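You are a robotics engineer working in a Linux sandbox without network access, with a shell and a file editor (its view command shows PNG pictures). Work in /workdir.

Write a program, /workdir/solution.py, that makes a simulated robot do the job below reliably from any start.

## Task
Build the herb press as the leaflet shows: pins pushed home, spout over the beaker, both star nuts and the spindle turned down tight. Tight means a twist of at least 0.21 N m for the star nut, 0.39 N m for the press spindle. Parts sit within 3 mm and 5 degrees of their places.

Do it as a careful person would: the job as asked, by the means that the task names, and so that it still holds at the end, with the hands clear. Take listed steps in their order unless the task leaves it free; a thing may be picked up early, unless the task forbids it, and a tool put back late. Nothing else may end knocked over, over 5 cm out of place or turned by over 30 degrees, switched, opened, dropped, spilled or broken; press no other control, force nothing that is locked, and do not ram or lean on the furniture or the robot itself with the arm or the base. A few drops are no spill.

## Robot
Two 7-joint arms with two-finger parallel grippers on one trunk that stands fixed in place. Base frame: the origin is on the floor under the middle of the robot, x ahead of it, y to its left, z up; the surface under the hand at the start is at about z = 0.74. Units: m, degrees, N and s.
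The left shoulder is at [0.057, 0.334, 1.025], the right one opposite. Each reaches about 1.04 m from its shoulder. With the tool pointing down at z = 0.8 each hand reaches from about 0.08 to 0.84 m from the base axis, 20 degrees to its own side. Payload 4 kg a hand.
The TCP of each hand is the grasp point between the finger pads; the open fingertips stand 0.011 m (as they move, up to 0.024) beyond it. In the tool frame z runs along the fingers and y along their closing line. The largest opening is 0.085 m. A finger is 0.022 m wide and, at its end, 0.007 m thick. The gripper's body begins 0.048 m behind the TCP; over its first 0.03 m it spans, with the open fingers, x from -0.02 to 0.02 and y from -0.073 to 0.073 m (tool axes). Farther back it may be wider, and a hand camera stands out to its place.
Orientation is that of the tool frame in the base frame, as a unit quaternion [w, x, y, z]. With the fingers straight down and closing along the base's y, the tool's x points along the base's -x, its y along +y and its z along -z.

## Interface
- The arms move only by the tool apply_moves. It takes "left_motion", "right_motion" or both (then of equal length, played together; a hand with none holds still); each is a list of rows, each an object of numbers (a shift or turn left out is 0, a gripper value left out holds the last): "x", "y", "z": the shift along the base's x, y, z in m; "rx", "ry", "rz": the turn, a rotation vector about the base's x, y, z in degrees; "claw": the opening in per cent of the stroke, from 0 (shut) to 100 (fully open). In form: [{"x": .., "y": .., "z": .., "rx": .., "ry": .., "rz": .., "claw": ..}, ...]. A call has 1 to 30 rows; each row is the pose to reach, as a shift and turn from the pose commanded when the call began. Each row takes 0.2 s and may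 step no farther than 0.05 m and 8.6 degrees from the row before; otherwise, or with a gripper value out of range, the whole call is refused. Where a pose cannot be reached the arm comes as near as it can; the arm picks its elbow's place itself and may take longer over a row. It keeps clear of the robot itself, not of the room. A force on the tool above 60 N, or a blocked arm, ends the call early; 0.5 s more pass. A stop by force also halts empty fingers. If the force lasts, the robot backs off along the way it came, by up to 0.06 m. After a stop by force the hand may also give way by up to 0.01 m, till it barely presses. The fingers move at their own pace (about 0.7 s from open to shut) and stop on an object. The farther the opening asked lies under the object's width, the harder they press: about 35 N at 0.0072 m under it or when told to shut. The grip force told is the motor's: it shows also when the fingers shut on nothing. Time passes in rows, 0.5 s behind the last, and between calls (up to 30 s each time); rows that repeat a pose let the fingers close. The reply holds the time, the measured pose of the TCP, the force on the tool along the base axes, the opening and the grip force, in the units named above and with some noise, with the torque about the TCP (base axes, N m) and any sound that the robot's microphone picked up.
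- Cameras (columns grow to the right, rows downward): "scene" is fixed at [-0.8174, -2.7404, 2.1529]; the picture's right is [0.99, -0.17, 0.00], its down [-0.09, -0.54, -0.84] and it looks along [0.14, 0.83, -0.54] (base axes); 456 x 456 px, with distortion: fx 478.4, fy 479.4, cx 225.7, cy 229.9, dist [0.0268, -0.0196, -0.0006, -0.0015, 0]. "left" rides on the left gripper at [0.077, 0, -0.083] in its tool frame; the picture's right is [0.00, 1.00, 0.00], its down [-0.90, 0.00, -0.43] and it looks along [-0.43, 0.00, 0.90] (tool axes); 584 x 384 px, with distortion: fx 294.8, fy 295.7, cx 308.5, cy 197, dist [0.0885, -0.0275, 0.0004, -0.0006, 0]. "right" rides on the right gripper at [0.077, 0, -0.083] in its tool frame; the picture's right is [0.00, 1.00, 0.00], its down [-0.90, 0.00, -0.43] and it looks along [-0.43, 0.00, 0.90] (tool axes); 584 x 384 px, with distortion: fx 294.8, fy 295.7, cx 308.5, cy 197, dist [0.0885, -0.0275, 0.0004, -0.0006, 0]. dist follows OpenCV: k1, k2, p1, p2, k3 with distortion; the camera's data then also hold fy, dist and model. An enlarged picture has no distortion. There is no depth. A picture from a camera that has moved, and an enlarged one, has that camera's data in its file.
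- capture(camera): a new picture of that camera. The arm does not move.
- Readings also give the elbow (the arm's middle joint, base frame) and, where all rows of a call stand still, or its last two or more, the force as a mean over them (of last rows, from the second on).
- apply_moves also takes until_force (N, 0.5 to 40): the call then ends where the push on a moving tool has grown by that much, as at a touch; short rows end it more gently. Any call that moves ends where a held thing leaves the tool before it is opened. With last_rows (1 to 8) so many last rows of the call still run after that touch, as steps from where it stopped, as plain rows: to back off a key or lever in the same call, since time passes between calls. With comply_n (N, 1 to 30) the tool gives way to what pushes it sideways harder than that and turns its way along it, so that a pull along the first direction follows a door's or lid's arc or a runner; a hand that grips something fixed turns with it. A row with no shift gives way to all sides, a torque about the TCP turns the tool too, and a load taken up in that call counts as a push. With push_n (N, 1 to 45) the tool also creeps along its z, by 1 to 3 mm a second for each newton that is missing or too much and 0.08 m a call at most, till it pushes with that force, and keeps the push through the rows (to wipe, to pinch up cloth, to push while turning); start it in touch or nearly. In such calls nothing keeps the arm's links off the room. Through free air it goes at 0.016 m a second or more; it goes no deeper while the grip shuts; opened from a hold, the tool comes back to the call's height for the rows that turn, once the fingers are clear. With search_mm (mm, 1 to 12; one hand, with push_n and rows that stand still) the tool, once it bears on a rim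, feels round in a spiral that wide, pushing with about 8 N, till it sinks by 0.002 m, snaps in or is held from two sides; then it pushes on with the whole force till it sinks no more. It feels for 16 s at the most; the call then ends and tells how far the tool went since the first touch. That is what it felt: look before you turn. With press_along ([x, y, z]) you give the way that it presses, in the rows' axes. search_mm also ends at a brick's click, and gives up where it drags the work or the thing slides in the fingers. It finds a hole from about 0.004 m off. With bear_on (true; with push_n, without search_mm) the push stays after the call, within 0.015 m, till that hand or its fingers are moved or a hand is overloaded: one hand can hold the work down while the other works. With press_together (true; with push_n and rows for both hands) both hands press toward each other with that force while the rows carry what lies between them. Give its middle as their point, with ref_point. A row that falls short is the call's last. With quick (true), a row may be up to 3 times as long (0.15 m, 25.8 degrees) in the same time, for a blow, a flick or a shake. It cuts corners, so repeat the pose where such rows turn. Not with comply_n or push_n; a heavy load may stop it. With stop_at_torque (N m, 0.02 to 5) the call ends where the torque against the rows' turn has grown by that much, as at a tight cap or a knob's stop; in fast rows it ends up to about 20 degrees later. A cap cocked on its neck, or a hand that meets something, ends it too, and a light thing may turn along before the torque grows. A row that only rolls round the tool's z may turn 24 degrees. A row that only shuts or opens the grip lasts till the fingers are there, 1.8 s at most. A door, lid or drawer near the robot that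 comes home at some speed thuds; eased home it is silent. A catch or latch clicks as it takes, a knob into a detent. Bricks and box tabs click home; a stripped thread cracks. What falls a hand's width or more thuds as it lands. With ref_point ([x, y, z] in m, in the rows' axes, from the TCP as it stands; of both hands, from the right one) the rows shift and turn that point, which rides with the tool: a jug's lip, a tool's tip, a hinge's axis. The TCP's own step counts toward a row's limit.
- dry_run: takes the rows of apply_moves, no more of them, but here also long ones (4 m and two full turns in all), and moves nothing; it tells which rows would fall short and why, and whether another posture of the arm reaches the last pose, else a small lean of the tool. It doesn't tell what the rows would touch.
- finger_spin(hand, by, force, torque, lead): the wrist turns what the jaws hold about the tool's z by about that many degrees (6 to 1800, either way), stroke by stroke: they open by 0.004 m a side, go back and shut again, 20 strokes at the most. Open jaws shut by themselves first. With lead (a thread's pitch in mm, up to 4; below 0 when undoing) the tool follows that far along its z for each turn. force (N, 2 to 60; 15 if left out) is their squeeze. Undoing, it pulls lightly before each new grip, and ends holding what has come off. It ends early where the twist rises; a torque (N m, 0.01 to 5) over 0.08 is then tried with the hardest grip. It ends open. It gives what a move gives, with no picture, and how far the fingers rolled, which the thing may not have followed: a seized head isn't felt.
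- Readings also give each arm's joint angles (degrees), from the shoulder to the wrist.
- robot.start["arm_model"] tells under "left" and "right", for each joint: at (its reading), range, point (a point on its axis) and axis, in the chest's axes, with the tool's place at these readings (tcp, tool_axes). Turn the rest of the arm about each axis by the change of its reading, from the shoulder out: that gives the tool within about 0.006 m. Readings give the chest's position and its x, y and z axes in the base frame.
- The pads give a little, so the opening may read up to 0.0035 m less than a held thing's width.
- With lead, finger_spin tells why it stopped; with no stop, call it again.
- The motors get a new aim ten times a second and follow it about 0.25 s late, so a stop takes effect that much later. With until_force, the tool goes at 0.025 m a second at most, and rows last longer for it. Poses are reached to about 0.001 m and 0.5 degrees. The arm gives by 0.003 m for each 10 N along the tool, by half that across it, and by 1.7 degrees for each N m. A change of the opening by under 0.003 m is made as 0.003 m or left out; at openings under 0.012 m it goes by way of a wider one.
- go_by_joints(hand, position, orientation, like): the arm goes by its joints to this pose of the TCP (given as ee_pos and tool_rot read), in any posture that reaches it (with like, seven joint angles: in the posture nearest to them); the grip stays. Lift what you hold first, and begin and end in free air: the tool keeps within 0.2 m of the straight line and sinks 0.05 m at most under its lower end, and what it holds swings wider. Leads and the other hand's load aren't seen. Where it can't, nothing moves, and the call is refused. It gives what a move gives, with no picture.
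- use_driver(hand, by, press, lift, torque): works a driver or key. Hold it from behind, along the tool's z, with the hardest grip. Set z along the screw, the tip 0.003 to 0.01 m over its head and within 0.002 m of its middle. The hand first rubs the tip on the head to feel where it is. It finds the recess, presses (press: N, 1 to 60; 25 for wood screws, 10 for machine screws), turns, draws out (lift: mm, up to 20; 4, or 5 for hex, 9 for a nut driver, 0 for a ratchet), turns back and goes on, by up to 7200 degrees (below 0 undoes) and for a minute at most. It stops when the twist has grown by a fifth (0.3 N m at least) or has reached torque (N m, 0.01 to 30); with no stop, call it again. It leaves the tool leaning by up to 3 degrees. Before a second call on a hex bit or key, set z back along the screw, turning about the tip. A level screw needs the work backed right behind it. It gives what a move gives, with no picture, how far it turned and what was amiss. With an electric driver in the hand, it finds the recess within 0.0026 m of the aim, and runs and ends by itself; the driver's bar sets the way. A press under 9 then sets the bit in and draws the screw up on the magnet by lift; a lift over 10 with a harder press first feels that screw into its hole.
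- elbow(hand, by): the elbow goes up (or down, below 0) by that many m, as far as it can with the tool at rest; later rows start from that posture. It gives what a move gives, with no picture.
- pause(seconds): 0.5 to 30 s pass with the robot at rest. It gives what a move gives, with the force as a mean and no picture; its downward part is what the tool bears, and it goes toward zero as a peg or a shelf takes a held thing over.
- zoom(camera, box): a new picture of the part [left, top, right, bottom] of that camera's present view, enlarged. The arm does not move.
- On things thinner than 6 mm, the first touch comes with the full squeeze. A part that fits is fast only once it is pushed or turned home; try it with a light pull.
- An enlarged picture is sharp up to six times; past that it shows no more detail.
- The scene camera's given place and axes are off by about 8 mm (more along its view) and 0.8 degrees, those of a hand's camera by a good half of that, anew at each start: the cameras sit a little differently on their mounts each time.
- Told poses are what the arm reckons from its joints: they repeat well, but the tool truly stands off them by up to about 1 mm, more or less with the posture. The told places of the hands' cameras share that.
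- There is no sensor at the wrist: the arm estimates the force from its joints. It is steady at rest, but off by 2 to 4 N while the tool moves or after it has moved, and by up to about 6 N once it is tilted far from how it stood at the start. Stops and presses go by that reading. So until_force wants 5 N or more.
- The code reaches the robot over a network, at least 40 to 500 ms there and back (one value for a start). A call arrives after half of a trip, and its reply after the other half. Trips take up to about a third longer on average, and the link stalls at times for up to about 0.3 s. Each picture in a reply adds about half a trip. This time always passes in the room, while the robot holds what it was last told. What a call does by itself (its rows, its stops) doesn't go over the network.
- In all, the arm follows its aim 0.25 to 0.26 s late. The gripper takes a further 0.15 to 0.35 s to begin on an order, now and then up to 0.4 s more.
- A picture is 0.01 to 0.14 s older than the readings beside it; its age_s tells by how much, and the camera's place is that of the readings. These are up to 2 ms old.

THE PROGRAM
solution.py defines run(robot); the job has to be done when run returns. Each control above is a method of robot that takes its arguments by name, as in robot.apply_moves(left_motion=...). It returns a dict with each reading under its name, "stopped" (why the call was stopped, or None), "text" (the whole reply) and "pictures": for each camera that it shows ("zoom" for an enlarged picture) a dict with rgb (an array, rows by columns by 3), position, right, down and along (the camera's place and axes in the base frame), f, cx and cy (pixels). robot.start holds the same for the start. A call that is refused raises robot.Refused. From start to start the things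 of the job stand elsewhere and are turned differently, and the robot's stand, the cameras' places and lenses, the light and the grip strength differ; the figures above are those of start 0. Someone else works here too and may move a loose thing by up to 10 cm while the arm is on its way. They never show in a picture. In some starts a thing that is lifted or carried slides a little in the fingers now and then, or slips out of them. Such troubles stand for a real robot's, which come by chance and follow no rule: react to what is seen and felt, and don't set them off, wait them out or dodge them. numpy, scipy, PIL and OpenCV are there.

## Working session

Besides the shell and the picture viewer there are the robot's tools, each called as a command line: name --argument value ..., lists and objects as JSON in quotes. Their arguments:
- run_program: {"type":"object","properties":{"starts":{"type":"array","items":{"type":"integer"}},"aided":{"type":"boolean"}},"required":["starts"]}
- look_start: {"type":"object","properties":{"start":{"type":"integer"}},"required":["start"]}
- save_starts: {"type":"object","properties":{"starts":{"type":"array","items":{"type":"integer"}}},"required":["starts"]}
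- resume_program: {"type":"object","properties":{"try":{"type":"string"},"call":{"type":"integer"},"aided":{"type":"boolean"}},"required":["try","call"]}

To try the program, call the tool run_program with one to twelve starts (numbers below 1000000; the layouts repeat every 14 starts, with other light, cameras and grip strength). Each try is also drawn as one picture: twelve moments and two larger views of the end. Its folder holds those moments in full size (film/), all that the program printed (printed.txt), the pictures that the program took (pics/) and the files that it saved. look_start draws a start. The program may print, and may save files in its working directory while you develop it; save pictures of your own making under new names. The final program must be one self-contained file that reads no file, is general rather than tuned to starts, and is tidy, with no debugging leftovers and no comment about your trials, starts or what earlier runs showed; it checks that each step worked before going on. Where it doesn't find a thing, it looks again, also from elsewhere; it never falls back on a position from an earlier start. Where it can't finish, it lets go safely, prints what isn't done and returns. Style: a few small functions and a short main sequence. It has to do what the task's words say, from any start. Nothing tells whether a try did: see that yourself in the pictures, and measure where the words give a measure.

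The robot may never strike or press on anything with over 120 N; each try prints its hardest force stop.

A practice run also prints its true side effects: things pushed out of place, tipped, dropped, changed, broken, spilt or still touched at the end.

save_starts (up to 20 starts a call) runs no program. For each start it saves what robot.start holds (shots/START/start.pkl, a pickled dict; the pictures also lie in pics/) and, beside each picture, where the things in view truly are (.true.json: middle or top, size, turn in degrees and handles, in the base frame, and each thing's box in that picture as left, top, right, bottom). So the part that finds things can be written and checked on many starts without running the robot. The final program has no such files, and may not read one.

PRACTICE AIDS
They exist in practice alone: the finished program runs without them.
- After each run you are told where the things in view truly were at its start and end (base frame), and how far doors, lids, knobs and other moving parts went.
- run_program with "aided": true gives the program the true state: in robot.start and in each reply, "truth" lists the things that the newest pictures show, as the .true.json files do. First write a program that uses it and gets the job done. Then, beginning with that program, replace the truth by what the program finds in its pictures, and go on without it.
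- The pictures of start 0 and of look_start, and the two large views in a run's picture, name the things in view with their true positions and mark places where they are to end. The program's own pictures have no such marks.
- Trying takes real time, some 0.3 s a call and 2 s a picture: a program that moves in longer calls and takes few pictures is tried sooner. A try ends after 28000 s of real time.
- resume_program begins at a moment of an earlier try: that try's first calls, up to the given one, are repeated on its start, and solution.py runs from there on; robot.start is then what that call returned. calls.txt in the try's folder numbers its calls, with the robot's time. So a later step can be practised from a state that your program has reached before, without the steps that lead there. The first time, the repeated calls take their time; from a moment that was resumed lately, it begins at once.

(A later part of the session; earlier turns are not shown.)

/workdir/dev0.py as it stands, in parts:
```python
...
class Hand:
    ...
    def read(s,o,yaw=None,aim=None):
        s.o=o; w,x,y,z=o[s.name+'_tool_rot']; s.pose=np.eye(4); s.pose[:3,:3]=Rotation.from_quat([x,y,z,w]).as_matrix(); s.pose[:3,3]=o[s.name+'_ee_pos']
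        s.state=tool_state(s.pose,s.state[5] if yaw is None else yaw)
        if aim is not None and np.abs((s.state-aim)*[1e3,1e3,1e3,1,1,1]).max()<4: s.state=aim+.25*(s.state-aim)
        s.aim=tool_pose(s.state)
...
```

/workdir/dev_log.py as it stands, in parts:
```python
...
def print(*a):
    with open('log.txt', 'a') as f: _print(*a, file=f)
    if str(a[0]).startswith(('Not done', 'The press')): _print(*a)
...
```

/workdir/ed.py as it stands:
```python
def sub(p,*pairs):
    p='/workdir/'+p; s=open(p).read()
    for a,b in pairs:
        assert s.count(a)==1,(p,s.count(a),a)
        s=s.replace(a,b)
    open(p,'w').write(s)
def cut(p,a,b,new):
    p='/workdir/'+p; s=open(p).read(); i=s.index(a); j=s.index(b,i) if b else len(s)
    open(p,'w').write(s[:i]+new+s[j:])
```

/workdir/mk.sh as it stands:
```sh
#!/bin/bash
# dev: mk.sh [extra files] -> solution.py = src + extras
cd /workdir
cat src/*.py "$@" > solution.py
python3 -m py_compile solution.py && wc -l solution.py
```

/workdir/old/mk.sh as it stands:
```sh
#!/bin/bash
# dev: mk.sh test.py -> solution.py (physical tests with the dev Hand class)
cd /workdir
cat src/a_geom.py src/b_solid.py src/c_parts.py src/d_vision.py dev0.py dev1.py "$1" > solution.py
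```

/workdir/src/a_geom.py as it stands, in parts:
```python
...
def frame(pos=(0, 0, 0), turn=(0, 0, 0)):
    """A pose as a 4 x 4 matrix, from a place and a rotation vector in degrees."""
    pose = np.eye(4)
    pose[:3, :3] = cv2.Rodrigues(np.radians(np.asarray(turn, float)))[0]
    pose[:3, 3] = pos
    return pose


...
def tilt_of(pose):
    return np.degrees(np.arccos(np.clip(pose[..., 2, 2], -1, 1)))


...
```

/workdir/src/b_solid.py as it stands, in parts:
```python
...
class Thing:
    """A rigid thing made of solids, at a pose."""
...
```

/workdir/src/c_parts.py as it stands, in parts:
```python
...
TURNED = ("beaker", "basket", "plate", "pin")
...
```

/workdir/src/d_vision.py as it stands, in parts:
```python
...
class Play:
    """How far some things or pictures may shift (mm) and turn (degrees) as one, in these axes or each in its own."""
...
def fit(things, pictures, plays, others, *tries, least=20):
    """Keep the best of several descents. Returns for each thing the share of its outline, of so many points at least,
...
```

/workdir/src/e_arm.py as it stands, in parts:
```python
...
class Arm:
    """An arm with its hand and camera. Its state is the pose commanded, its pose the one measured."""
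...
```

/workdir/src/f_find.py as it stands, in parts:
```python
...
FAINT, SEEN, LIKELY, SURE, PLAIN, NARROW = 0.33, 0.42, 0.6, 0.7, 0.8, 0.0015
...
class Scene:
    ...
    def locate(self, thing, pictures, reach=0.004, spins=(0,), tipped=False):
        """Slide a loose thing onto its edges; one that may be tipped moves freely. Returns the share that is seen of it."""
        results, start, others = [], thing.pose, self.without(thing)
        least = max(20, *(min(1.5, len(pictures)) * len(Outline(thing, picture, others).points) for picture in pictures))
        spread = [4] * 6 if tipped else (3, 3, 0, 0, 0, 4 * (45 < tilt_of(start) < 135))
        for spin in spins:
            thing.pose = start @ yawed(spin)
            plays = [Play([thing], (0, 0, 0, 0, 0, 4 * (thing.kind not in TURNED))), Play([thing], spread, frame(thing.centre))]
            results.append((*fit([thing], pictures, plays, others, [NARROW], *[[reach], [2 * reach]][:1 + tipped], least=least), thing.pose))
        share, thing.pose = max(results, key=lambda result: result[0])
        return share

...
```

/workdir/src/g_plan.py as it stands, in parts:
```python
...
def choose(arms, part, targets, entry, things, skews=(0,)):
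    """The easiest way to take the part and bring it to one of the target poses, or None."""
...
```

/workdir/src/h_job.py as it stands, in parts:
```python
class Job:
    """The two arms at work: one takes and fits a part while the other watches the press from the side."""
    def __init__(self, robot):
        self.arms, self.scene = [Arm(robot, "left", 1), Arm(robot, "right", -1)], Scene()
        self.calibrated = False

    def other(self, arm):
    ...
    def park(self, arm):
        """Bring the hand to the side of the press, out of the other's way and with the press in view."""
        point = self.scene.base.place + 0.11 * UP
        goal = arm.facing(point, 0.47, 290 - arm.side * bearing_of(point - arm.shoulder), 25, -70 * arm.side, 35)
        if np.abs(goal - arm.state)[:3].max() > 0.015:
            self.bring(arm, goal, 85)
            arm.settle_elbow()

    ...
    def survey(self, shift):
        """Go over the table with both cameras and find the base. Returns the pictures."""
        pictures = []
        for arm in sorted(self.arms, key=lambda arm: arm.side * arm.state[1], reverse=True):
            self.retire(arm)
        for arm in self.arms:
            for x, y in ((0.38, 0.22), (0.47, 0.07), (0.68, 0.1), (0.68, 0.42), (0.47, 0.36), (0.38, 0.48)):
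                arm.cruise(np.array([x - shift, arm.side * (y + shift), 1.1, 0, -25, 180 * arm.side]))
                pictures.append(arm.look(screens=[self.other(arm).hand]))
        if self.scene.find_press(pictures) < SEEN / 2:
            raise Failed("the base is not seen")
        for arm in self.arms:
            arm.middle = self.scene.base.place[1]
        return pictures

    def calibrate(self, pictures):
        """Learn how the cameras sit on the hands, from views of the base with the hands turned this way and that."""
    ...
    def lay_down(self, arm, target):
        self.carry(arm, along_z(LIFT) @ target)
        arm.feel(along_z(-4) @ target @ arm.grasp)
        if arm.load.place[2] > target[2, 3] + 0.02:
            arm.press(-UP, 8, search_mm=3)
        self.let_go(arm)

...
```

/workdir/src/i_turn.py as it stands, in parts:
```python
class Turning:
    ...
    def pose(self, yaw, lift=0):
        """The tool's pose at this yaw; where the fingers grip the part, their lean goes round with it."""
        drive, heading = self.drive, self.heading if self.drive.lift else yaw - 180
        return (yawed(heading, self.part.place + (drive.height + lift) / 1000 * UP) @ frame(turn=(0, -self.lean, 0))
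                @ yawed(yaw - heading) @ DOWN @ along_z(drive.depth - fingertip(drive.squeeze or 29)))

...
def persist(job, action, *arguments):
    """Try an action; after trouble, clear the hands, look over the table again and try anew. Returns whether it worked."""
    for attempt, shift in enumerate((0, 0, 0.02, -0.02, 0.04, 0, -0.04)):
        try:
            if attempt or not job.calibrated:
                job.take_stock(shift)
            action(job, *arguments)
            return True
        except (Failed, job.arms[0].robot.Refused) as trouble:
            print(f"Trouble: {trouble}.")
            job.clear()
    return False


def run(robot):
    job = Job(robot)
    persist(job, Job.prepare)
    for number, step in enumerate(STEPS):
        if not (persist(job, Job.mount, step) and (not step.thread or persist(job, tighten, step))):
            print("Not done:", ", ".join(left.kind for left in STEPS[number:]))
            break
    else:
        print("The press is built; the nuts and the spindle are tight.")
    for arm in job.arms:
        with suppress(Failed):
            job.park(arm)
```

```bash
cd /workdir && ls runs/045_start106 | grep -v "^[pft][0-9]" ; head -c 1500 runs/045_start106/calls.txt; echo; grep -h "END elbows" runs/04[15]_*/log.txt; sed -n 80,106p runs/045_start106/log.txt
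```

```text
calls.txt
film
film.png
log.txt
pics
printed.txt
solution.py
1 1.3 s apply_moves
2 3.1 s apply_moves
3 4.9 s apply_moves
4 6.7 s apply_moves
5 8.4 s apply_moves
6 9.2 s apply_moves
7 18.4 s go_by_joints
8 19.2 s apply_moves
9 21.0 s apply_moves
10 23.8 s go_by_joints
11 25.6 s apply_moves
12 27.1 s go_by_joints
13 28.9 s apply_moves
14 30.3 s go_by_joints
15 32.0 s apply_moves
16 32.8 s apply_moves
17 35.0 s apply_moves
18 36.1 s pause
19 36.2 s zoom
20 38.1 s apply_moves
21 39.2 s pause
22 39.3 s zoom
23 41.5 s apply_moves
24 42.6 s pause
25 42.7 s zoom
26 44.7 s apply_moves
27 46.5 s apply_moves
28 47.6 s pause
29 47.6 s zoom
30 50.5 s apply_moves
31 52.3 s go_by_joints
32 53.3 s pause
33 53.4 s zoom
34 55.1 s apply_moves
35 57.1 s go_by_joints
36 58.2 s pause
37 58.3 s zoom
38 60.5 s apply_moves
39 61.6 s pause
40 61.7 s zoom
41 63.5 s apply_moves
42 64.7 s pause
43 64.7 s zoom
44 67.1 s apply_moves
45 68.2 s pause
46 68.3 s zoom
47 70.2 s apply_moves
48 72.7 s apply_moves
49 73.8 s pause
50 73.9 s zoom
51 76.2 s apply_moves
52 79.8 s go_by_joints
53 80.9 s pause
54 81.0 s zoom
55 83.0 s apply_moves
56 85.7 s go_by_joints
57 86.8 s pause
58 86.9 s zoom
59 91.5 s apply_moves
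60 93.7 s apply_moves
61 97.2 s go_by_joints
62 100.0 s apply_moves
63 101.1 s pause
64 101.2 s zoom
65 103.0 s apply_moves
66 104.6 s apply_moves
67 107.0 s apply_moves
68 108.9 s go_by_joints
69 110.0 s pause
70 110.1 s zoom
71 111.6 s apply_moves
72 113.7 s go_by_joints
73 114.8 s pause
74 114.9 s zoom
75 116.5 s apply_moves
76 118.2 s apply_moves
77 120.0 s g
[c1433 t2627 p205] END elbows [-0.042, 0.603] cpu 164
[c1407 t2710 p179] END elbows [0.1359, 0.5631] cpu 237
[c1026 t1822 p189] END elbows [0.158, 0.6188] cpu 586
[c1263 t2692 p188] END elbows [0.114, 0.595] cpu 207
[c1157 t2409 p169] END elbows [0.142, 0.5792] cpu 109
[c1174 t2350 p183] END elbows [0.137, 0.5929] cpu 213
[c1220 t2199 p180] END elbows [0.1319, 0.5759] cpu 146
[c1301 t2312 p192] END elbows [0.0859, 0.6482] cpu 182
[c1368 t2405 p214] END elbows [0.082, 0.654] cpu 321
[c1214 t2300 p169] END elbows [0.095, 0.6619] cpu 149
[c1517 t2870 p191] END elbows [0.061, 0.6258] cpu 297
[c1148 t2147 p173] END elbows [0.086, 0.6459] cpu 141
[c1300 t2308 p187] END elbows [0.0849, 0.6529] cpu 168
[c1356 t2676 p202] END elbows [0.0859, 0.6261] cpu 231
[c1410 t2719 p215] END elbows [0.084, 0.639] cpu 248
[c527 t820 p124] PLAN nut left w 28.8 [417.67  -4.75] [  0.   0. 164.] [-0. -0. 90.] cost 6.5 cpu 2.7
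[c535 t837 p125]  confirm 0.66 [ 0.3 -0.1  0.   0.   0.  -0.6] w40.9
[c538 t841 p126]  confirm 0.63 [-0.4 -0.3  0.   0.   0.   0.2] w40.9
[c542 t847 p127]  confirm 0.52 [ 0.  -0.6  0.   0.   0.  -0.4] w28.4
[c560 t867 p133]  observe 0.80 base 0.96 [ 1.2  0.6  1.6  0.5 -0.9 -0.2] base [597.1  -49.32] -0.18
[c562 t872 p133]  insert True [0.5 0.1 1.  0.4 0.  0.3] F [-1.1 -1.8  4.8]
[c569 t879 p135]  observe 0.83 base 0.98 [ 0.7  1.   0.2  0.4 -0.9  0.5] base [597.62 -49.14] -0.13
[c569 t879 p135] SEATED nut [   0.4   -0.9    1.5   -0.4   -1.3 -119.3] cpu 6
[c579 t891 p137]  observe 0.83 base 0.95 [-0.2  0.7  0.2 -0.7 -0.2 -0. ] base [597.53 -49.37] -0.21
[c715 t1195 p137] stop {'stop_at_torque': 0.4} stopped in row 7 (left hand): the torque grew by the amount asked; the commanded pose is now the measured one
[c732 t1215 p137]  wring True nut 0.31 0.39 0.23 0.31 0.34 0.13 0.28 0.34 w 30.4
[c732 t1215 p137] TIGHT nut left lean 6 over floor 0.9
[c740 t1222 p139]  observe 0.80 base 0.89 [-0.2  1.1 -0.1  0.8  0.5  5.6] base [597.78 -49.96] -0.09
[c740 t1222 p139] PLAN nut left w 28.8 [402.6  145.26] [-4. 11. 18.] [ -9.  -9. 135.] cost 7.6 cpu 0.6
[c750 t1242 p140]  confirm 0.65 [-0.1 -1.3  0.   0.   0.   0.3] w42.0
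[c753 t1246 p141]  confirm 0.69 [ 0.2 -0.1  0.   0.   0.  -0.5] w42.0
[c757 t1251 p142]  confirm 0.64 [ 1.3 -0.6  0.   0.   0.  -0.6] w28.4
[c777 t1278 p148]  observe 0.72 base 0.93 [-0.2  0.6  1.2 -0.3 -0.1  0.1] base [597.35 -49.12] -0.12
[c782 t1282 p150]  observe 0.69 base 0.93 [ 0.3  0.2 -0.  -0.2 -0.2  0.1] base [597.42 -48.82] -0.15
[c784 t1287 p150]  insert True [ 0.1  0.4  1.   0.1 -0.2  0.1] F [-2.1  0.8  4.3]
[c791 t1294 p152]  observe 0.77 base 0.92 [-0.1  0.  -0.1  0.5 -0.3  0.6] base [597.22 -49.25] -0.0
[c791 t1294 p152] SEATED nut [   0.8   -1.1    0.6   -0.2   -0.9 -134.5] cpu 5
[c812 t1325 p154]  observe 0.74 base 0.96 [-1.9  0.7 -0.8 -1.8  1.2 -0.6] base [597.78 -50.3 ] 0.29
[c951 t1637 p154] stop {'stop_at_torque': 0.4} stopped in row 5 (right hand): the torque grew by the amount asked; the commanded pose is now the measured one
[c974 t1664 p154]  wring True nut 0.31 0.27 0.31 0.25 0.28 0.41 0.26 0.29 w 30.7
[c974 t1664 p154] TIGHT nut right lean 0 over floor 0.5
[c982 t1672 p156]  observe 0.79 base 0.96 [ 0.5 -0.2 -0.3 -1.1  0.5  7.1] base [597.29 -50.31] 0.22
```

```bash
cd /workdir && cat > t/elb.py <<'E'


def run(robot):
    job = Job(robot)
    note = Arm.note
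    def logged(self, reply):
        note(self, reply)
        e = reply[self.name + "_elbow"]
        if abs(e[1]) > 0.57: print(self.name, "t", reply["time"], "tcp", self.pose[:3, 3].round(2), "elbow", e)
    Arm.note = logged
    for shift in (0, 0.02, -0.04):
        print("shift", shift)
        job.survey(shift)
E
./mk.sh t/elb.py; ls shots | head -30
```

```text
1425 solution.py
0
1
10
11
12
13
2
3
4
5
6
7
8
9
```

run_program --starts '[107]'

```text
start 107: the program ran to its end; ended at 255 s after 162 calls; force stops 0; side effects: none; picture: runs/046_start107/film.png
truly, at the start (base frame, m): steel upright middle [0.606, 0.373, 0.838], turned -91.0 degrees; locking pin middle [0.4, -0.248, 0.757], turned -98.0 degrees; steel upright middle [0.605, 0.318, 0.838], turned -91.0 degrees; locking pin middle [0.393, -0.303, 0.757], turned -98.0 degrees; small beaker middle [0.67, -0.093, 0.765], turned -114.0 degrees; juice pan middle [0.619, -0.244, 0.756], turned -86.0 degrees; perforated basket middle [0.51, -0.463, 0.775], turned -171.0 degrees; pressure plate middle [0.36, -0.109, 0.756], turned 126.0 degrees; press crossbar middle [0.342, 0.171, 0.748], turned 80.0 degrees; star nut middle [0.419, 0.237, 0.75], turned -127.0 degrees; star nut middle [0.36, 0.037, 0.75], turned -175.0 degrees; press spindle middle [0.494, 0.355, 0.751], turned 91.0 degrees; pin cradle middle [0.391, -0.276, 0.749], turned -97.0 degrees; herb press base middle [0.516, 0.0, 0.774], turned -90.0 degrees; drilled rest middle [0.605, 0.288, 0.76], turned -91.0 degrees
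truly, at the end (base frame, m): steel upright middle [0.606, 0.373, 0.838], turned -91.0 degrees; locking pin middle [0.4, -0.248, 0.757], turned -98.0 degrees; steel upright middle [0.605, 0.318, 0.838], turned -91.0 degrees; locking pin middle [0.393, -0.303, 0.757], turned -98.0 degrees; small beaker middle [0.67, -0.093, 0.765], turned -114.0 degrees; juice pan middle [0.619, -0.244, 0.756], turned -86.0 degrees; perforated basket middle [0.51, -0.463, 0.775], turned -171.0 degrees; pressure plate middle [0.36, -0.109, 0.756], turned 126.0 degrees; press crossbar middle [0.342, 0.171, 0.748], turned 80.0 degrees; star nut middle [0.419, 0.237, 0.75], turned -127.0 degrees; star nut middle [0.36, 0.037, 0.75], turned -175.0 degrees; press spindle middle [0.494, 0.355, 0.751], turned 91.0 degrees; pin cradle middle [0.391, -0.276, 0.749], turned -97.0 degrees; drilled rest middle [0.605, 0.288, 0.76], turned -91.0 degrees
shift 0
shift 0.02
shift -0.04
```

```bash
cd /workdir && cat > t/elb.py <<'E'


def run(robot):
    job = Job(robot)
    note = Arm.note
    def logged(self, reply):
        note(self, reply)
        e = reply[self.name + "_elbow"]
        if abs(e[1]) > 0.57: print(self.name, "t", reply["time"], "tcp", self.pose[:3, 3].round(2), "state", np.round(getattr(self, "state", [0])[3:]), "elbow", e)
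    Arm.note = logged
    print("survey")
    pictures = job.survey(0)
    print("calibrate")
    job.calibrate(pictures)
    print("park")
    for arm in job.arms:
        job.park(arm)
E
./mk.sh t/elb.py
```

```text
1429 solution.py
```

run_program --starts '[107]'

```text
start 107: the program ran to its end; ended at 208 s after 130 calls; force stops 0; side effects: none; picture: runs/047_start107/film.png
truly, at the start (base frame, m): steel upright middle [0.606, 0.373, 0.838], turned -91.0 degrees; locking pin middle [0.4, -0.248, 0.757], turned -98.0 degrees; steel upright middle [0.605, 0.318, 0.838], turned -91.0 degrees; locking pin middle [0.393, -0.303, 0.757], turned -98.0 degrees; small beaker middle [0.67, -0.093, 0.765], turned -114.0 degrees; juice pan middle [0.619, -0.244, 0.756], turned -86.0 degrees; perforated basket middle [0.51, -0.463, 0.775], turned -171.0 degrees; pressure plate middle [0.36, -0.109, 0.756], turned 126.0 degrees; press crossbar middle [0.342, 0.171, 0.748], turned 80.0 degrees; star nut middle [0.419, 0.237, 0.75], turned -127.0 degrees; star nut middle [0.36, 0.037, 0.75], turned -175.0 degrees; press spindle middle [0.494, 0.355, 0.751], turned 91.0 degrees; pin cradle middle [0.391, -0.276, 0.749], turned -97.0 degrees; herb press base middle [0.516, 0.0, 0.774], turned -90.0 degrees; drilled rest middle [0.605, 0.288, 0.76], turned -91.0 degrees
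truly, at the end (base frame, m): steel upright middle [0.606, 0.373, 0.838], turned -91.0 degrees; locking pin middle [0.4, -0.248, 0.757], turned -98.0 degrees; steel upright middle [0.605, 0.318, 0.838], turned -91.0 degrees; small beaker middle [0.67, -0.093, 0.765], turned -114.0 degrees; juice pan middle [0.619, -0.244, 0.756], turned -86.0 degrees; perforated basket middle [0.51, -0.463, 0.775], turned -171.0 degrees; pressure plate middle [0.36, -0.109, 0.756], turned 126.0 degrees; press crossbar middle [0.342, 0.171, 0.748], turned 80.0 degrees; star nut middle [0.419, 0.237, 0.75], turned -127.0 degrees; star nut middle [0.36, 0.037, 0.75], turned -175.0 degrees; press spindle middle [0.494, 0.355, 0.751], turned 91.0 degrees; pin cradle middle [0.391, -0.276, 0.749], turned -97.0 degrees; drilled rest middle [0.605, 0.288, 0.76], turned -91.0 degrees; herb press base middle [0.516, 0.0, 0.774], turned -90.0 degrees
survey
calibrate
left t 127.1 tcp [0.41 0.28 1.05] state [-15. -20. 244.] elbow [0.1259, 0.5871, 1.3522]
left t 131.3 tcp [0.38 0.48 1.1 ] state [ -7. -22. 212.] elbow [-0.018, 0.634, 1.3049]
right t 176.5 tcp [ 0.41 -0.28  1.05] state [  14.  -20. -244.] elbow [0.123, -0.5859, 1.3528]
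right t 180.7 tcp [ 0.38 -0.48  1.1 ] state [   7.  -23. -212.] elbow [-0.0169, -0.634, 1.306]
park
```

```bash
cd /workdir && python3 - <<'E'
from ed import *
sub('src/h_job.py', ("(0.68, 0.42), (0.47, 0.36), (0.38, 0.48)):", "(0.68, 0.42), (0.38, 0.48), (0.47, 0.36)):"))
E
sed -i 's/abs(e\[1\]) > 0.57/abs(e[1]) > 0.56/' t/elb.py; ./mk.sh t/elb.py
```

```text
1429 solution.py
```

run_program --starts '[107]'

```text
start 107: the program ran to its end; ended at 194 s after 123 calls; force stops 0; side effects: none; picture: runs/048_start107/film.png
truly, at the start (base frame, m): steel upright middle [0.606, 0.373, 0.838], turned -91.0 degrees; locking pin middle [0.4, -0.248, 0.757], turned -98.0 degrees; steel upright middle [0.605, 0.318, 0.838], turned -91.0 degrees; locking pin middle [0.393, -0.303, 0.757], turned -98.0 degrees; small beaker middle [0.67, -0.093, 0.765], turned -114.0 degrees; juice pan middle [0.619, -0.244, 0.756], turned -86.0 degrees; perforated basket middle [0.51, -0.463, 0.775], turned -171.0 degrees; pressure plate middle [0.36, -0.109, 0.756], turned 126.0 degrees; press crossbar middle [0.342, 0.171, 0.748], turned 80.0 degrees; star nut middle [0.419, 0.237, 0.75], turned -127.0 degrees; star nut middle [0.36, 0.037, 0.75], turned -175.0 degrees; press spindle middle [0.494, 0.355, 0.751], turned 91.0 degrees; pin cradle middle [0.391, -0.276, 0.749], turned -97.0 degrees; herb press base middle [0.516, 0.0, 0.774], turned -90.0 degrees; drilled rest middle [0.605, 0.288, 0.76], turned -91.0 degrees
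truly, at the end (base frame, m): steel upright middle [0.606, 0.373, 0.838], turned -91.0 degrees; locking pin middle [0.4, -0.248, 0.757], turned -98.0 degrees; steel upright middle [0.605, 0.318, 0.838], turned -91.0 degrees; small beaker middle [0.67, -0.093, 0.765], turned -114.0 degrees; juice pan middle [0.619, -0.244, 0.756], turned -86.0 degrees; perforated basket middle [0.51, -0.463, 0.775], turned -171.0 degrees; pressure plate middle [0.36, -0.109, 0.756], turned 126.0 degrees; press crossbar middle [0.342, 0.171, 0.748], turned 80.0 degrees; star nut middle [0.419, 0.237, 0.75], turned -127.0 degrees; star nut middle [0.36, 0.037, 0.75], turned -175.0 degrees; press spindle middle [0.494, 0.355, 0.751], turned 91.0 degrees; pin cradle middle [0.391, -0.276, 0.749], turned -97.0 degrees; drilled rest middle [0.605, 0.288, 0.76], turned -91.0 degrees; herb press base middle [0.516, 0.0, 0.774], turned -90.0 degrees
survey
calibrate
left t 127.9 tcp [0.47 0.36 1.1 ] state [ -7. -23. 212.] elbow [0.152, 0.608, 1.327]
right t 171.7 tcp [ 0.47 -0.36  1.1 ] state [   7.  -23. -212.] elbow [0.1521, -0.608, 1.327]
park
```

```bash
cd /workdir && grep -l REFUSED runs/0[34]*/log.txt | head; grep -h REFUSED runs/0[34]*/log.txt | cut -c1-200 | sed 's/^\[[^]]*\] //' | cut -c1-110 | sort | uniq -c | sort -rn | head; cp -r src old/src_ctx11a; python3 - <<'E'
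from ed import *
sub('src/h_job.py',
 ("        self.calibrated = False\n", "        self.troubles, self.calibrated = (Failed, robot.Refused), False\n"),
 ("""            with suppress(Failed):
                if arm.load:
                    self.lay_down(arm, arm.origin)
            with suppress(Failed):""", """            with suppress(*self.troubles):
                if arm.load:
                    self.lay_down(arm, arm.origin)
            with suppress(*self.troubles):"""))
sub('src/i_turn.py',
 ("except (Failed, job.arms[0].robot.Refused) as trouble:", "except job.troubles as trouble:"),
 ("        with suppress(Failed):\n            job.park(arm)", "        with suppress(*job.troubles):\n            job.park(arm)"))
E
./mk.sh; head -20 solution.py; python3 -m pyflakes solution.py 2>&1 | head; python3 - <<'E'
import ast,re,collections
s=open('/workdir/solution.py').read()
t=ast.parse(s)
names=collections.Counter(re.findall(r'[A-Za-z_][A-Za-z_0-9]*',s))
defs=set()
for n in ast.walk(t):
    if isinstance(n,(ast.FunctionDef,ast.ClassDef)): defs.add(n.name)
    if isinstance(n,ast.Name) and isinstance(n.ctx,ast.Store): defs.add(n.id)
    if isinstance(n,ast.Attribute) and isinstance(n.ctx,ast.Store): defs.add(n.attr)
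    if isinstance(n,ast.arg): defs.add(n.arg)
    if isinstance(n,ast.alias): defs.add(n.asname or n.name)
print([d for d in defs if names[d]<2])
print(max(len(l) for l in s.split('\n')), sum(len(l)>125 for l in s.split('\n')))
print([w for w in ('open(','pickle','truth','start 0','trial','debug') if w in s])
fs=sorted(((n.end_lineno-n.lineno+1,n.name) for n in ast.walk(t) if isinstance(n,ast.FunctionDef)),reverse=True)[:8]
print(fs)
E
```

```text
1412 solution.py
from bisect import insort
from collections import Counter, namedtuple
from contextlib import suppress
from functools import lru_cache
from itertools import islice, product

import cv2
import numpy as np
from numpy.linalg import inv as inverse
from scipy import ndimage
from scipy.spatial.transform import Rotation

TABLE = 0.74
UP = np.array([0.0, 0.0, 1.0])


def frame(pos=(0, 0, 0), turn=(0, 0, 0)):
    """A pose as a 4 x 4 matrix, from a place and a rotation vector in degrees."""
    pose = np.eye(4)
    pose[:3, :3] = cv2.Rodrigues(np.radians(np.asarray(turn, float)))[0]
python3.13: No module named pyflakes
['run']
141 5
[]
[(39, 'choose'), (28, 'route'), (26, 'edges'), (24, 'mount'), (22, 'take'), (20, 'tighten'), (19, 'peaks'), (19, 'go')]
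```

```bash
cd /workdir && awk 'length>125 {print FILENAME": "FNR": "$0}' src/*.py
```

```text
src/b_solid.py: 89:         self.middle, self.radius = (corners.min(axis=0) + corners.max(axis=0)) / 2, np.linalg.norm(np.ptp(corners, axis=0)) / 2
src/e_arm.py: 60:         excess = np.array([(fold - 110) / 34, (70 - fold) / 47, (np.abs(twist) - 60) / 55, (40 - bend) / 22, (bend - 90) / 18,
src/f_find.py: 135:             plays = [Play([thing], (0, 0, 0, 0, 0, 4 * (thing.kind not in TURNED))), Play([thing], spread, frame(thing.centre))]
src/f_find.py: 136:             results.append((*fit([thing], pictures, plays, others, [NARROW], *[[reach], [2 * reach]][:1 + tipped], least=least), thing.pose))
src/g_plan.py: 143:         good = (spot for spot in spots[np.argsort(totals)[:30]] if choose([arm], Thing(part.kind, spot), targets, entry, others))
```

```bash
cd /workdir && python3 - <<'E'
from ed import *
sub('src/b_solid.py', ("        self.middle, self.radius = (corners.min(axis=0) + corners.max(axis=0)) / 2, np.linalg.norm(np.ptp(corners, axis=0)) / 2\n",
 "        self.middle = (corners.min(axis=0) + corners.max(axis=0)) / 2\n        self.radius = np.linalg.norm(np.ptp(corners, axis=0)) / 2\n"))
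sub('src/e_arm.py', ("""        excess = np.array([(fold - 110) / 34, (70 - fold) / 47, (np.abs(twist) - 60) / 55, (40 - bend) / 22, (bend - 90) / 18,
                           (np.abs(roll) - 110) / 55, (across - 0.05) / 0.1, (np.abs(elbow[..., 1]) - 0.54) / 0.06])
""", """        excess = np.array([(fold - 110) / 34, (70 - fold) / 47, (np.abs(twist) - 60) / 55,
                           (40 - bend) / 22, (bend - 90) / 18, (np.abs(roll) - 110) / 55,
                           (across - 0.05) / 0.1, (np.abs(elbow[..., 1]) - 0.54) / 0.06])
"""))
sub('src/f_find.py', ("""        spread = [4] * 6 if tipped else (3, 3, 0, 0, 0, 4 * (45 < tilt_of(start) < 135))
""", """        spread = [4] * 6 if tipped else (3, 3, 0, 0, 0, 4 * (45 < tilt_of(start) < 135))
        roll = (0, 0, 0, 0, 0, 4 * (thing.kind not in TURNED))
        tries = [[NARROW], [reach]] + [[2 * reach]] * tipped
"""), ("""            plays = [Play([thing], (0, 0, 0, 0, 0, 4 * (thing.kind not in TURNED))), Play([thing], spread, frame(thing.centre))]
            results.append((*fit([thing], pictures, plays, others, [NARROW], *[[reach], [2 * reach]][:1 + tipped], least=least), thing.pose))
""", """            plays = [Play([thing], roll), Play([thing], spread, frame(thing.centre))]
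            results.append((*fit([thing], pictures, plays, others, *tries, least=least), thing.pose))
"""))
sub('src/g_plan.py', ("""        good = (spot for spot in spots[np.argsort(totals)[:30]] if choose([arm], Thing(part.kind, spot), targets, entry, others))
""", """        best = spots[np.argsort(totals)[:30]]
        good = (spot for spot in best if choose([arm], Thing(part.kind, spot), targets, entry, others))
"""))
sub('src/a_geom.py', ("from bisect import insort\n", '''"""Builds the herb press of the leaflet.

The parts are found by fitting their outlines to pictures from the hand cameras. For each step, one hand takes the part
and feels it into its seat while the other watches from the side; nuts and spindle are then turned down until the twist
shows them tight. After any trouble the hands are cleared, the table is looked over again and the step is tried anew.
"""
from bisect import insort
'''))
E
./mk.sh; cat par.sh; sed -n 1,40p dry.py
```

```text
1423 solution.py
#!/bin/bash
# dev: par.sh script args... : runs the args split over two processes
s=$1; shift; a=(); b=(); i=0; for x in "$@"; do if ((i%2)); then b+=($x); else a+=($x); fi; i=$((i+1)); done
export OMP_NUM_THREADS=1 OPENBLAS_NUM_THREADS=1
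python3 $s "${a[@]}" > /tmp/o1.txt 2>&1 & python3 $s "${b[@]}" > /tmp/o2.txt 2>&1; wait; cat /tmp/o1.txt /tmp/o2.txt
"""dev: kinematic dry run of the whole job on saved scenes; checks reach, winding and collisions of every state"""
exec(open('/workdir/devlib.py').read())
import os
np.set_printoptions(precision=2)
V=int(os.environ.get('V',0))
class FR:
    Refused=KeyError
    def __init__(s,st): s.start=st
def make(layout,things=None):
    job=Job(FR(ld(f'/workdir/shots/{layout}/start.pkl'))); L=things or ld(f'/workdir/scenes/{layout}.pkl')
    job.scene.base.pose=L[0][1]; job.scene.things+=[Thing(k,p) for k,p in L[1:]]
    for a in job.arms:
        a.middle=L[0][1][1,3]; a.job=job; a.state=np.array([.47,.4*a.side,1.1,0,-25,180*a.side]); a.opening=85; put(a,a.state)
    job.bad=set(); job.tight={}; job.what=''; return job
def put(a,s):
    a.state=np.array(s); a.pose=tool_pose(s); a.hand=Thing('hand',a.pose,gripper(round(a.opening))); a.joints=a.posture(a.pose)[0]
    if a.load: a.load.pose=a.pose@inverse(a.grasp)
def go(a,*goals,step=.04,turn=8,opening=None,**o):
    job=a.job
    if opening is not None:
        a.opening=min(opening,85)
        if opening<a.__dict__.get('width',0): a.opening=a.width
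    for s in [s for p,q in zip((a.state,*goals),goals) for s in between(p,q,max(step,.01),8)]:
        old=a.joints; put(a,s); q=a.joints
        if np.abs(q-old).max()>45: job.bad.add(job.what+' JUMP')
        if not np.isfinite(a.strain(a.pose,.07)): job.bad.add(job.what+' STRAIN')
        if room(a.pose,round(a.opening),[job.other(a).hand])<.01: job.bad.add(job.what+' HANDS')
        r=room(a.pose,round(a.opening),[t for t in job.scene.things if t is not a.load and t is not a.__dict__.get('aim')])
        if r<.003 and 'turn' not in job.what: job.tight[job.what]=min(job.tight.get(job.what,9),round(float(r)*1000,1))
        if r<0: job.bad.add(job.what+' HIT')
    if 'stop_at_torque' in o:
        a.n=a.__dict__.get('n',0)+1
        if a.n%5==0: return 'torque'
Arm.go=go; Arm.settle_elbow=lambda a,most=0:None; Arm.press=lambda *a,**k:None
Job.confirm=Job.follow=lambda *a:None; Job.observe=lambda *a,**k:None
_take=Job.take
def take(job,plan,*a):
    plan.arm.width=plan.grip.width; plan.arm.aim=plan.part; arm=plan.arm
    q=[arm.state_for(p@plan.grasp) for p in (plan.part.pose,plan.target)]; tilt=max(np.hypot(*s[3:5]) for s in q)
    if V or plan.cost>12 or job.what.startswith('prep') or plan.target[2,3]<.75 and plan.part.kind!='upright': print('   %-14s %-8s %-5s w%d cost %.1f'%(job.what,plan.part.kind,arm.name,plan.grip.width,plan.cost),(plan.part.place[:2]*1000).round(),q[0][3:].round(),arm.posture(tool_pose(q[0]))[0][3:].round(),'->',(plan.target[:2,3]*1000).round(),q[1][3:].round(),arm.posture(tool_pose(q[1]))[0][3:].round(),flush=True)
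```

```bash
cd /workdir && cp -r src old/src_ctx11b && cp solution.py old/solution_final1.py && md5sum solution.py && tail -32 solution.py
```

```text
c7ec18af1e017f055ef4bb4962f42624  solution.py
    job.observe(arm, part, (1, 1, 4, 1, 1, 5))
    scene.seats[part] = inverse(scene.base.pose) @ part.pose
    if not tight or part.place[2] > floor + 0.002:
        raise Failed(f"the {part.kind} is not turned down tight")


def persist(job, action, *arguments):
    """Try an action; after trouble, clear the hands, look over the table again and try anew. Returns whether it worked."""
    for attempt, shift in enumerate((0, 0, 0.02, -0.02, 0.04, 0, -0.04)):
        try:
            if attempt or not job.calibrated:
                job.take_stock(shift)
            action(job, *arguments)
            return True
        except job.troubles as trouble:
            print(f"Trouble: {trouble}.")
            job.clear()
    return False


def run(robot):
    job = Job(robot)
    persist(job, Job.prepare)
    for number, step in enumerate(STEPS):
        if not (persist(job, Job.mount, step) and (not step.thread or persist(job, tighten, step))):
            print("Not done:", ", ".join(left.kind for left in STEPS[number:]))
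            break
    else:
        print("The press is built; the nuts and the spindle are tight.")
    for arm in job.arms:
        with suppress(*job.troubles):
            job.park(arm)
```

run_program --starts '[126,127,128,129,130,131,132]'

```text
start 126: the program ran to its end; ended at 2728 s after 1354 calls; force stops 0; side effects: none; picture: runs/049_start126/film.png
truly, at the start (base frame, m): steel upright middle [0.653, 0.509, 0.838], turned -81.0 degrees; locking pin middle [0.478, -0.28, 0.757], turned -109.0 degrees; steel upright middle [0.662, 0.455, 0.838], turned -81.0 degrees; locking pin middle [0.46, -0.333, 0.757], turned -109.0 degrees; small beaker middle [0.415, -0.012, 0.765], turned 7.0 degrees; juice pan middle [0.591, -0.12, 0.756], turned -95.0 degrees; perforated basket middle [0.611, -0.25, 0.775], turned 106.0 degrees; pressure plate middle [0.438, -0.144, 0.756], turned -110.0 degrees; press crossbar middle [0.374, 0.134, 0.748], turned -102.0 degrees; star nut middle [0.599, 0.266, 0.75], turned -150.0 degrees; star nut middle [0.773, 0.265, 0.75], turned 130.0 degrees; press spindle middle [0.502, 0.419, 0.751], turned -108.0 degrees; pin cradle middle [0.464, -0.305, 0.749], turned -109.0 degrees; herb press base middle [0.565, 0.1, 0.774], turned -90.0 degrees; leaflet middle [0.85, 0.012, 0.873], turned -86.0 degrees
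truly, at the end (base frame, m): steel upright middle [0.598, 0.02, 0.841], turned -93.0 degrees; locking pin middle [0.587, 0.18, 0.774], turned -91.0 degrees; steel upright middle [0.598, 0.18, 0.841], turned -92.0 degrees; locking pin middle [0.587, 0.021, 0.774], turned -91.0 degrees; small beaker middle [0.508, 0.1, 0.776], turned -66.0 degrees; juice pan middle [0.582, 0.101, 0.816], turned -90.0 degrees; perforated basket middle [0.598, 0.101, 0.846], turned 38.0 degrees; pressure plate middle [0.598, 0.101, 0.882], turned 125.0 degrees; press crossbar middle [0.598, 0.1, 0.912], turned -89.0 degrees; star nut middle [0.598, 0.18, 0.93], turned 84.0 degrees; star nut middle [0.598, 0.02, 0.93], turned 64.0 degrees; press spindle middle [0.598, 0.1, 0.943], turned 16.0 degrees; pin cradle middle [0.464, -0.304, 0.749], turned -108.0 degrees; drilled rest middle [0.666, 0.425, 0.76], turned -81.0 degrees; herb press base middle [0.566, 0.1, 0.774], turned -90.0 degrees
Trouble: the left arm does not reach.
Trouble: the spindle has slipped out of the fingers.
Trouble: the left arm does not reach.
The press is built; the nuts and the spindle are tight.

start 127: the program ran to its end; ended at 2183 s after 1151 calls; force stops 0; side effects: none; picture: runs/049_start127/film.png
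truly, at the start (base frame, m): steel upright middle [0.688, 0.497, 0.838], turned -85.0 degrees; locking pin middle [0.42, -0.259, 0.757], turned -83.0 degrees; steel upright middle [0.693, 0.443, 0.838], turned -85.0 degrees; locking pin middle [0.427, -0.315, 0.757], turned -83.0 degrees; small beaker middle [0.43, -0.119, 0.765], turned 168.0 degrees; juice pan middle [0.617, -0.112, 0.756], turned 180.0 degrees; perforated basket middle [0.754, -0.27, 0.775], turned -20.0 degrees; pressure plate middle [0.63, -0.339, 0.756], turned -98.0 degrees; press crossbar middle [0.405, 0.361, 0.748], turned -89.0 degrees; star nut middle [0.63, 0.253, 0.75], turned -46.0 degrees; star nut middle [0.416, 0.147, 0.75], turned 163.0 degrees; press spindle middle [0.533, 0.49, 0.751], turned 56.0 degrees; herb press base middle [0.566, 0.1, 0.774], turned -90.0 degrees; pin cradle middle [0.418, -0.289, 0.749], turned -83.0 degrees; drilled rest middle [0.696, 0.413, 0.76], turned -85.0 degrees
truly, at the end (base frame, m): steel upright middle [0.598, 0.02, 0.841], turned -92.0 degrees; locking pin middle [0.587, 0.18, 0.774], turned -91.0 degrees; steel upright middle [0.598, 0.18, 0.841], turned -92.0 degrees; locking pin middle [0.587, 0.02, 0.774], turned -91.0 degrees; small beaker middle [0.508, 0.1, 0.776], turned 109.0 degrees; juice pan middle [0.582, 0.1, 0.816], turned -90.0 degrees; perforated basket middle [0.599, 0.1, 0.846], turned 20.0 degrees; pressure plate middle [0.6, 0.101, 0.882], turned -148.0 degrees; press crossbar middle [0.599, 0.1, 0.912], turned -90.0 degrees; star nut middle [0.598, 0.18, 0.93], turned -40.0 degrees; star nut middle [0.598, 0.02, 0.93], turned -131.0 degrees; press spindle middle [0.599, 0.1, 0.943], turned -11.0 degrees;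 pin cradle middle [0.418, -0.288, 0.749], turned -83.0 degrees; drilled rest middle [0.696, 0.413, 0.76], turned -85.0 degrees; herb press base middle [0.566, 0.1, 0.774], turned -90.0 degrees
The press is built; the nuts and the spindle are tight.

start 128: the program ran to its end; ended at 2901 s after 1470 calls; force stops 0; side effects: none; picture: runs/049_start128/film.png
truly, at the start (base frame, m): steel upright middle [0.639, 0.492, 0.838], turned -94.0 degrees; locking pin middle [0.561, -0.283, 0.757], turned -56.0 degrees; steel upright middle [0.635, 0.437, 0.838], turned -94.0 degrees; locking pin middle [0.592, -0.329, 0.757], turned -56.0 degrees; small beaker middle [0.768, -0.01, 0.765], turned -125.0 degrees; juice pan middle [0.582, -0.113, 0.756], turned -6.0 degrees; perforated basket middle [0.752, -0.2, 0.775], turned 81.0 degrees; pressure plate middle [0.461, 0.138, 0.756], turned -156.0 degrees; press crossbar middle [0.489, 0.246, 0.748], turned 177.0 degrees; star nut middle [0.425, 0.317, 0.75], turned 38.0 degrees; star nut middle [0.535, 0.366, 0.75], turned 25.0 degrees; press spindle middle [0.721, 0.296, 0.751], turned -19.0 degrees; drilled rest middle [0.633, 0.407, 0.76], turned -94.0 degrees; herb press base middle [0.616, 0.1, 0.774], turned -90.0 degrees; pin cradle middle [0.573, -0.31, 0.749], turned -56.0 degrees
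truly, at the end (base frame, m): steel upright middle [0.648, 0.02, 0.841], turned -92.0 degrees; locking pin middle [0.637, 0.02, 0.774], turned -91.0 degrees; steel upright middle [0.648, 0.18, 0.841], turned 88.0 degrees; locking pin middle [0.637, 0.18, 0.774], turned -92.0 degrees; small beaker middle [0.558, 0.1, 0.776], turned -172.0 degrees; juice pan middle [0.632, 0.1, 0.816], turned -90.0 degrees; perforated basket middle [0.649, 0.1, 0.846], turned 121.0 degrees; pressure plate middle [0.649, 0.1, 0.882], turned -31.0 degrees; press crossbar middle [0.648, 0.1, 0.912], turned -90.0 degrees; star nut middle [0.648, 0.02, 0.93], turned 109.0 degrees; star nut middle [0.648, 0.18, 0.93], turned 37.0 degrees; press spindle middle [0.648, 0.1, 0.943], turned 39.0 degrees; drilled rest middle [0.633, 0.407, 0.76], turned -94.0 degrees; pin cradle middle [0.573, -0.31, 0.749], turned -56.0 degrees; herb press base middle [0.616, 0.1, 0.774], turned -90.0 degrees
Trouble: the pan has slipped out of the fingers.
Trouble: the crossbar has slipped out of the fingers.
Trouble: the nut has slipped out of the fingers.
Trouble: the left arm does not reach.
The press is built; the nuts and the spindle are tight.

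start 129: the program ran to its end; ended at 2614 s after 1269 calls; force stops 0; side effects: none; picture: runs/049_start129/film.png
truly, at the start (base frame, m): steel upright middle [0.78, 0.339, 0.838], turned -108.0 degrees; locking pin middle [0.595, -0.398, 0.757], turned -104.0 degrees; steel upright middle [0.763, 0.287, 0.838], turned -108.0 degrees; locking pin middle [0.582, -0.452, 0.757], turned -104.0 degrees; small beaker middle [0.521, -0.138, 0.765], turned 174.0 degrees; juice pan middle [0.769, -0.257, 0.756], turned 100.0 degrees; perforated basket middle [0.745, -0.457, 0.775], turned 59.0 degrees; pressure plate middle [0.597, -0.24, 0.756], turned 86.0 degrees; press crossbar middle [0.495, 0.121, 0.748], turned -116.0 degrees; star nut middle [0.497, -0.047, 0.75], turned 135.0 degrees; star nut middle [0.54, 0.267, 0.75], turned -80.0 degrees; press spindle middle [0.804, 0.007, 0.751], turned 84.0 degrees; pin cradle middle [0.583, -0.425, 0.749], turned -103.0 degrees; herb press base middle [0.666, -0.05, 0.774], turned -90.0 degrees
truly, at the end (base frame, m): steel upright middle [0.698, -0.13, 0.841], turned -92.0 degrees; steel upright middle [0.698, 0.03, 0.841], turned -92.0 degrees; locking pin middle [0.687, -0.129, 0.774], turned -91.0 degrees; small beaker middle [0.609, -0.049, 0.776], turned 160.0 degrees; juice pan middle [0.682, -0.049, 0.816], turned -90.0 degrees; perforated basket middle [0.698, -0.049, 0.846], turned 121.0 degrees; pressure plate middle [0.699, -0.049, 0.882], turned 156.0 degrees; press crossbar middle [0.698, -0.05, 0.912], turned -90.0 degrees; star nut middle [0.698, 0.03, 0.93], turned 70.0 degrees; star nut middle [0.698, -0.13, 0.93], turned -48.0 degrees; press spindle middle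 [0.698, -0.05, 0.943], turned 165.0 degrees; pin cradle middle [0.584, -0.424, 0.749], turned -103.0 degrees; drilled rest middle [0.754, 0.258, 0.76], turned -108.0 degrees; herb press base middle [0.666, -0.05, 0.774], turned -90.0 degrees
The press is built; the nuts and the spindle are tight.

start 130: the program ran to its end; ended at 2495 s after 1232 calls; force stops 0; side effects: none; picture: runs/049_start130/film.png
truly, at the start (base frame, m): steel upright middle [0.603, 0.436, 0.838], turned -91.0 degrees; locking pin middle [0.455, -0.338, 0.757], turned -129.0 degrees; steel upright middle [0.602, 0.381, 0.838], turned -91.0 degrees; locking pin middle [0.42, -0.382, 0.757], turned -129.0 degrees; small beaker middle [0.316, -0.327, 0.765], turned -43.0 degrees; juice pan middle [0.582, -0.145, 0.756], turned -96.0 degrees; perforated basket middle [0.666, -0.309, 0.775], turned 104.0 degrees; pressure plate middle [0.556, -0.382, 0.756], turned 111.0 degrees; press crossbar middle [0.427, 0.38, 0.748], turned -82.0 degrees; star nut middle [0.377, 0.146, 0.75], turned -114.0 degrees; star nut middle [0.774, 0.303, 0.75], turned -104.0 degrees; press spindle middle [0.344, -0.014, 0.751], turned 69.0 degrees; herb press base middle [0.515, 0.05, 0.774], turned -90.0 degrees; drilled rest middle [0.602, 0.351, 0.76], turned -91.0 degrees; pin cradle middle [0.433, -0.357, 0.749], turned -128.0 degrees; leaflet middle [0.85, 0.02, 0.873], turned -87.0 degrees
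truly, at the end (base frame, m): steel upright middle [0.548, -0.029, 0.841], turned -91.0 degrees; locking pin middle [0.537, 0.131, 0.774], turned -92.0 degrees; steel upright middle [0.548, 0.13, 0.841], turned 88.0 degrees; locking pin middle [0.536, -0.03, 0.774], turned -91.0 degrees; small beaker middle [0.458, 0.051, 0.776], turned 137.0 degrees; juice pan middle [0.532, 0.05, 0.816], turned -90.0 degrees; perforated basket middle [0.549, 0.05, 0.846], turned 159.0 degrees; pressure plate middle [0.549, 0.05, 0.882], turned 172.0 degrees; press crossbar middle [0.548, 0.05, 0.912], turned -90.0 degrees; star nut middle [0.548, 0.13, 0.93], turned -135.0 degrees; star nut middle [0.548, -0.029, 0.93], turned 160.0 degrees; press spindle middle [0.548, 0.05, 0.943], turned -162.0 degrees; pin cradle middle [0.435, -0.354, 0.749], turned -127.0 degrees; drilled rest middle [0.602, 0.351, 0.76], turned -91.0 degrees; herb press base middle [0.516, 0.05, 0.774], turned -90.0 degrees
Trouble: the plate is not where it was.
The press is built; the nuts and the spindle are tight.

start 131: the program ran to its end; ended at 2438 s after 1158 calls; force stops 0; side effects: none; picture: runs/049_start131/film.png
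truly, at the start (base frame, m): steel upright middle [0.71, 0.317, 0.838], turned -111.0 degrees; locking pin middle [0.505, -0.301, 0.757], turned -78.0 degrees; steel upright middle [0.691, 0.266, 0.838], turned -111.0 degrees; locking pin middle [0.517, -0.355, 0.757], turned -78.0 degrees; small beaker middle [0.39, -0.15, 0.765], turned -27.0 degrees; juice pan middle [0.655, -0.291, 0.756], turned 168.0 degrees; perforated basket middle [0.749, -0.478, 0.775], turned 61.0 degrees; pressure plate middle [0.391, -0.301, 0.756], turned -1.0 degrees; press crossbar middle [0.509, 0.199, 0.748], turned -114.0 degrees; star nut middle [0.411, 0.257, 0.75], turned 91.0 degrees; star nut middle [0.414, -0.069, 0.75], turned 68.0 degrees; press spindle middle [0.654, 0.318, 0.785], turned 46.0 degrees; pin cradle middle [0.506, -0.33, 0.749], turned -77.0 degrees; herb press base middle [0.566, -0.05, 0.774], turned -90.0 degrees; drilled rest middle [0.68, 0.238, 0.76], turned -111.0 degrees
truly, at the end (base frame, m): steel upright middle [0.598, -0.13, 0.841], turned -92.0 degrees; locking pin middle [0.587, -0.13, 0.774], turned -91.0 degrees; steel upright middle [0.598, 0.03, 0.841], turned -92.0 degrees; locking pin middle [0.587, 0.03, 0.774], turned -91.0 degrees; small beaker middle [0.508, -0.05, 0.776], turned -18.0 degrees; juice pan middle [0.582, -0.05, 0.816], turned -90.0 degrees; perforated basket middle [0.599, -0.05, 0.846], turned 142.0 degrees; pressure plate middle [0.599, -0.049, 0.882], turned 4.0 degrees; press crossbar middle [0.598, -0.05, 0.912], turned -90.0 degrees; star nut middle [0.598, -0.13, 0.93], turned 173.0 degrees; star nut middle [0.598, 0.03, 0.93], turned 9.0 degrees; press spindle middle [0.598, -0.05, 0.943], turned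 -30.0 degrees; pin cradle middle [0.506, -0.33, 0.749], turned -77.0 degrees; drilled rest middle [0.68, 0.238, 0.76], turned -111.0 degrees; herb press base middle [0.566, -0.05, 0.774], turned -90.0 degrees
The press is built; the nuts and the spindle are tight.

start 132: the program ran to its end; ended at 2083 s after 1153 calls; force stops 0; side effects: none; picture: runs/049_start132/film.png
truly, at the start (base frame, m): steel upright middle [0.649, 0.308, 0.838], turned -83.0 degrees; locking pin middle [0.473, -0.368, 0.757], turned -83.0 degrees; steel upright middle [0.656, 0.254, 0.838], turned -83.0 degrees; locking pin middle [0.48, -0.424, 0.757], turned -83.0 degrees; small beaker middle [0.478, -0.209, 0.765], turned 112.0 degrees; juice pan middle [0.681, -0.294, 0.756], turned 124.0 degrees; perforated basket middle [0.702, -0.563, 0.775], turned -115.0 degrees; pressure plate middle [0.44, -0.112, 0.756], turned -146.0 degrees; press crossbar middle [0.442, 0.083, 0.748], turned 106.0 degrees; star nut middle [0.564, 0.255, 0.75], turned 95.0 degrees; press spindle middle [0.456, 0.288, 0.751], turned 47.0 degrees; drilled rest middle [0.66, 0.224, 0.76], turned -83.0 degrees; pin cradle middle [0.471, -0.397, 0.749], turned -83.0 degrees; herb press base middle [0.616, -0.05, 0.774], turned -90.0 degrees; leaflet middle [0.844, 0.041, 0.873], turned -85.0 degrees
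truly, at the end (base frame, m): steel upright middle [0.648, -0.129, 0.841], turned -92.0 degrees; steel upright middle [0.648, 0.03, 0.841], turned -91.0 degrees; locking pin middle [0.637, -0.13, 0.774], turned -91.0 degrees; small beaker middle [0.558, -0.05, 0.776], turned 129.0 degrees; juice pan middle [0.631, -0.049, 0.816], turned -90.0 degrees; perforated basket middle [0.648, -0.049, 0.846], turned -45.0 degrees; pressure plate middle [0.648, -0.049, 0.882], turned 19.0 degrees; press crossbar middle [0.649, -0.05, 0.912], turned 90.0 degrees; star nut middle [0.648, 0.03, 0.93], turned 17.0 degrees; star nut middle [0.648, -0.129, 0.93], turned -3.0 degrees; press spindle middle [0.649, -0.05, 0.943], turned 15.0 degrees; drilled rest middle [0.66, 0.224, 0.76], turned -83.0 degrees; pin cradle middle [0.471, -0.397, 0.749], turned -83.0 degrees; herb press base middle [0.616, -0.05, 0.774], turned -90.0 degrees; leaflet middle [0.844, 0.041, 0.873], turned -85.0 degrees
The press is built; the nuts and the spindle are tight.
```

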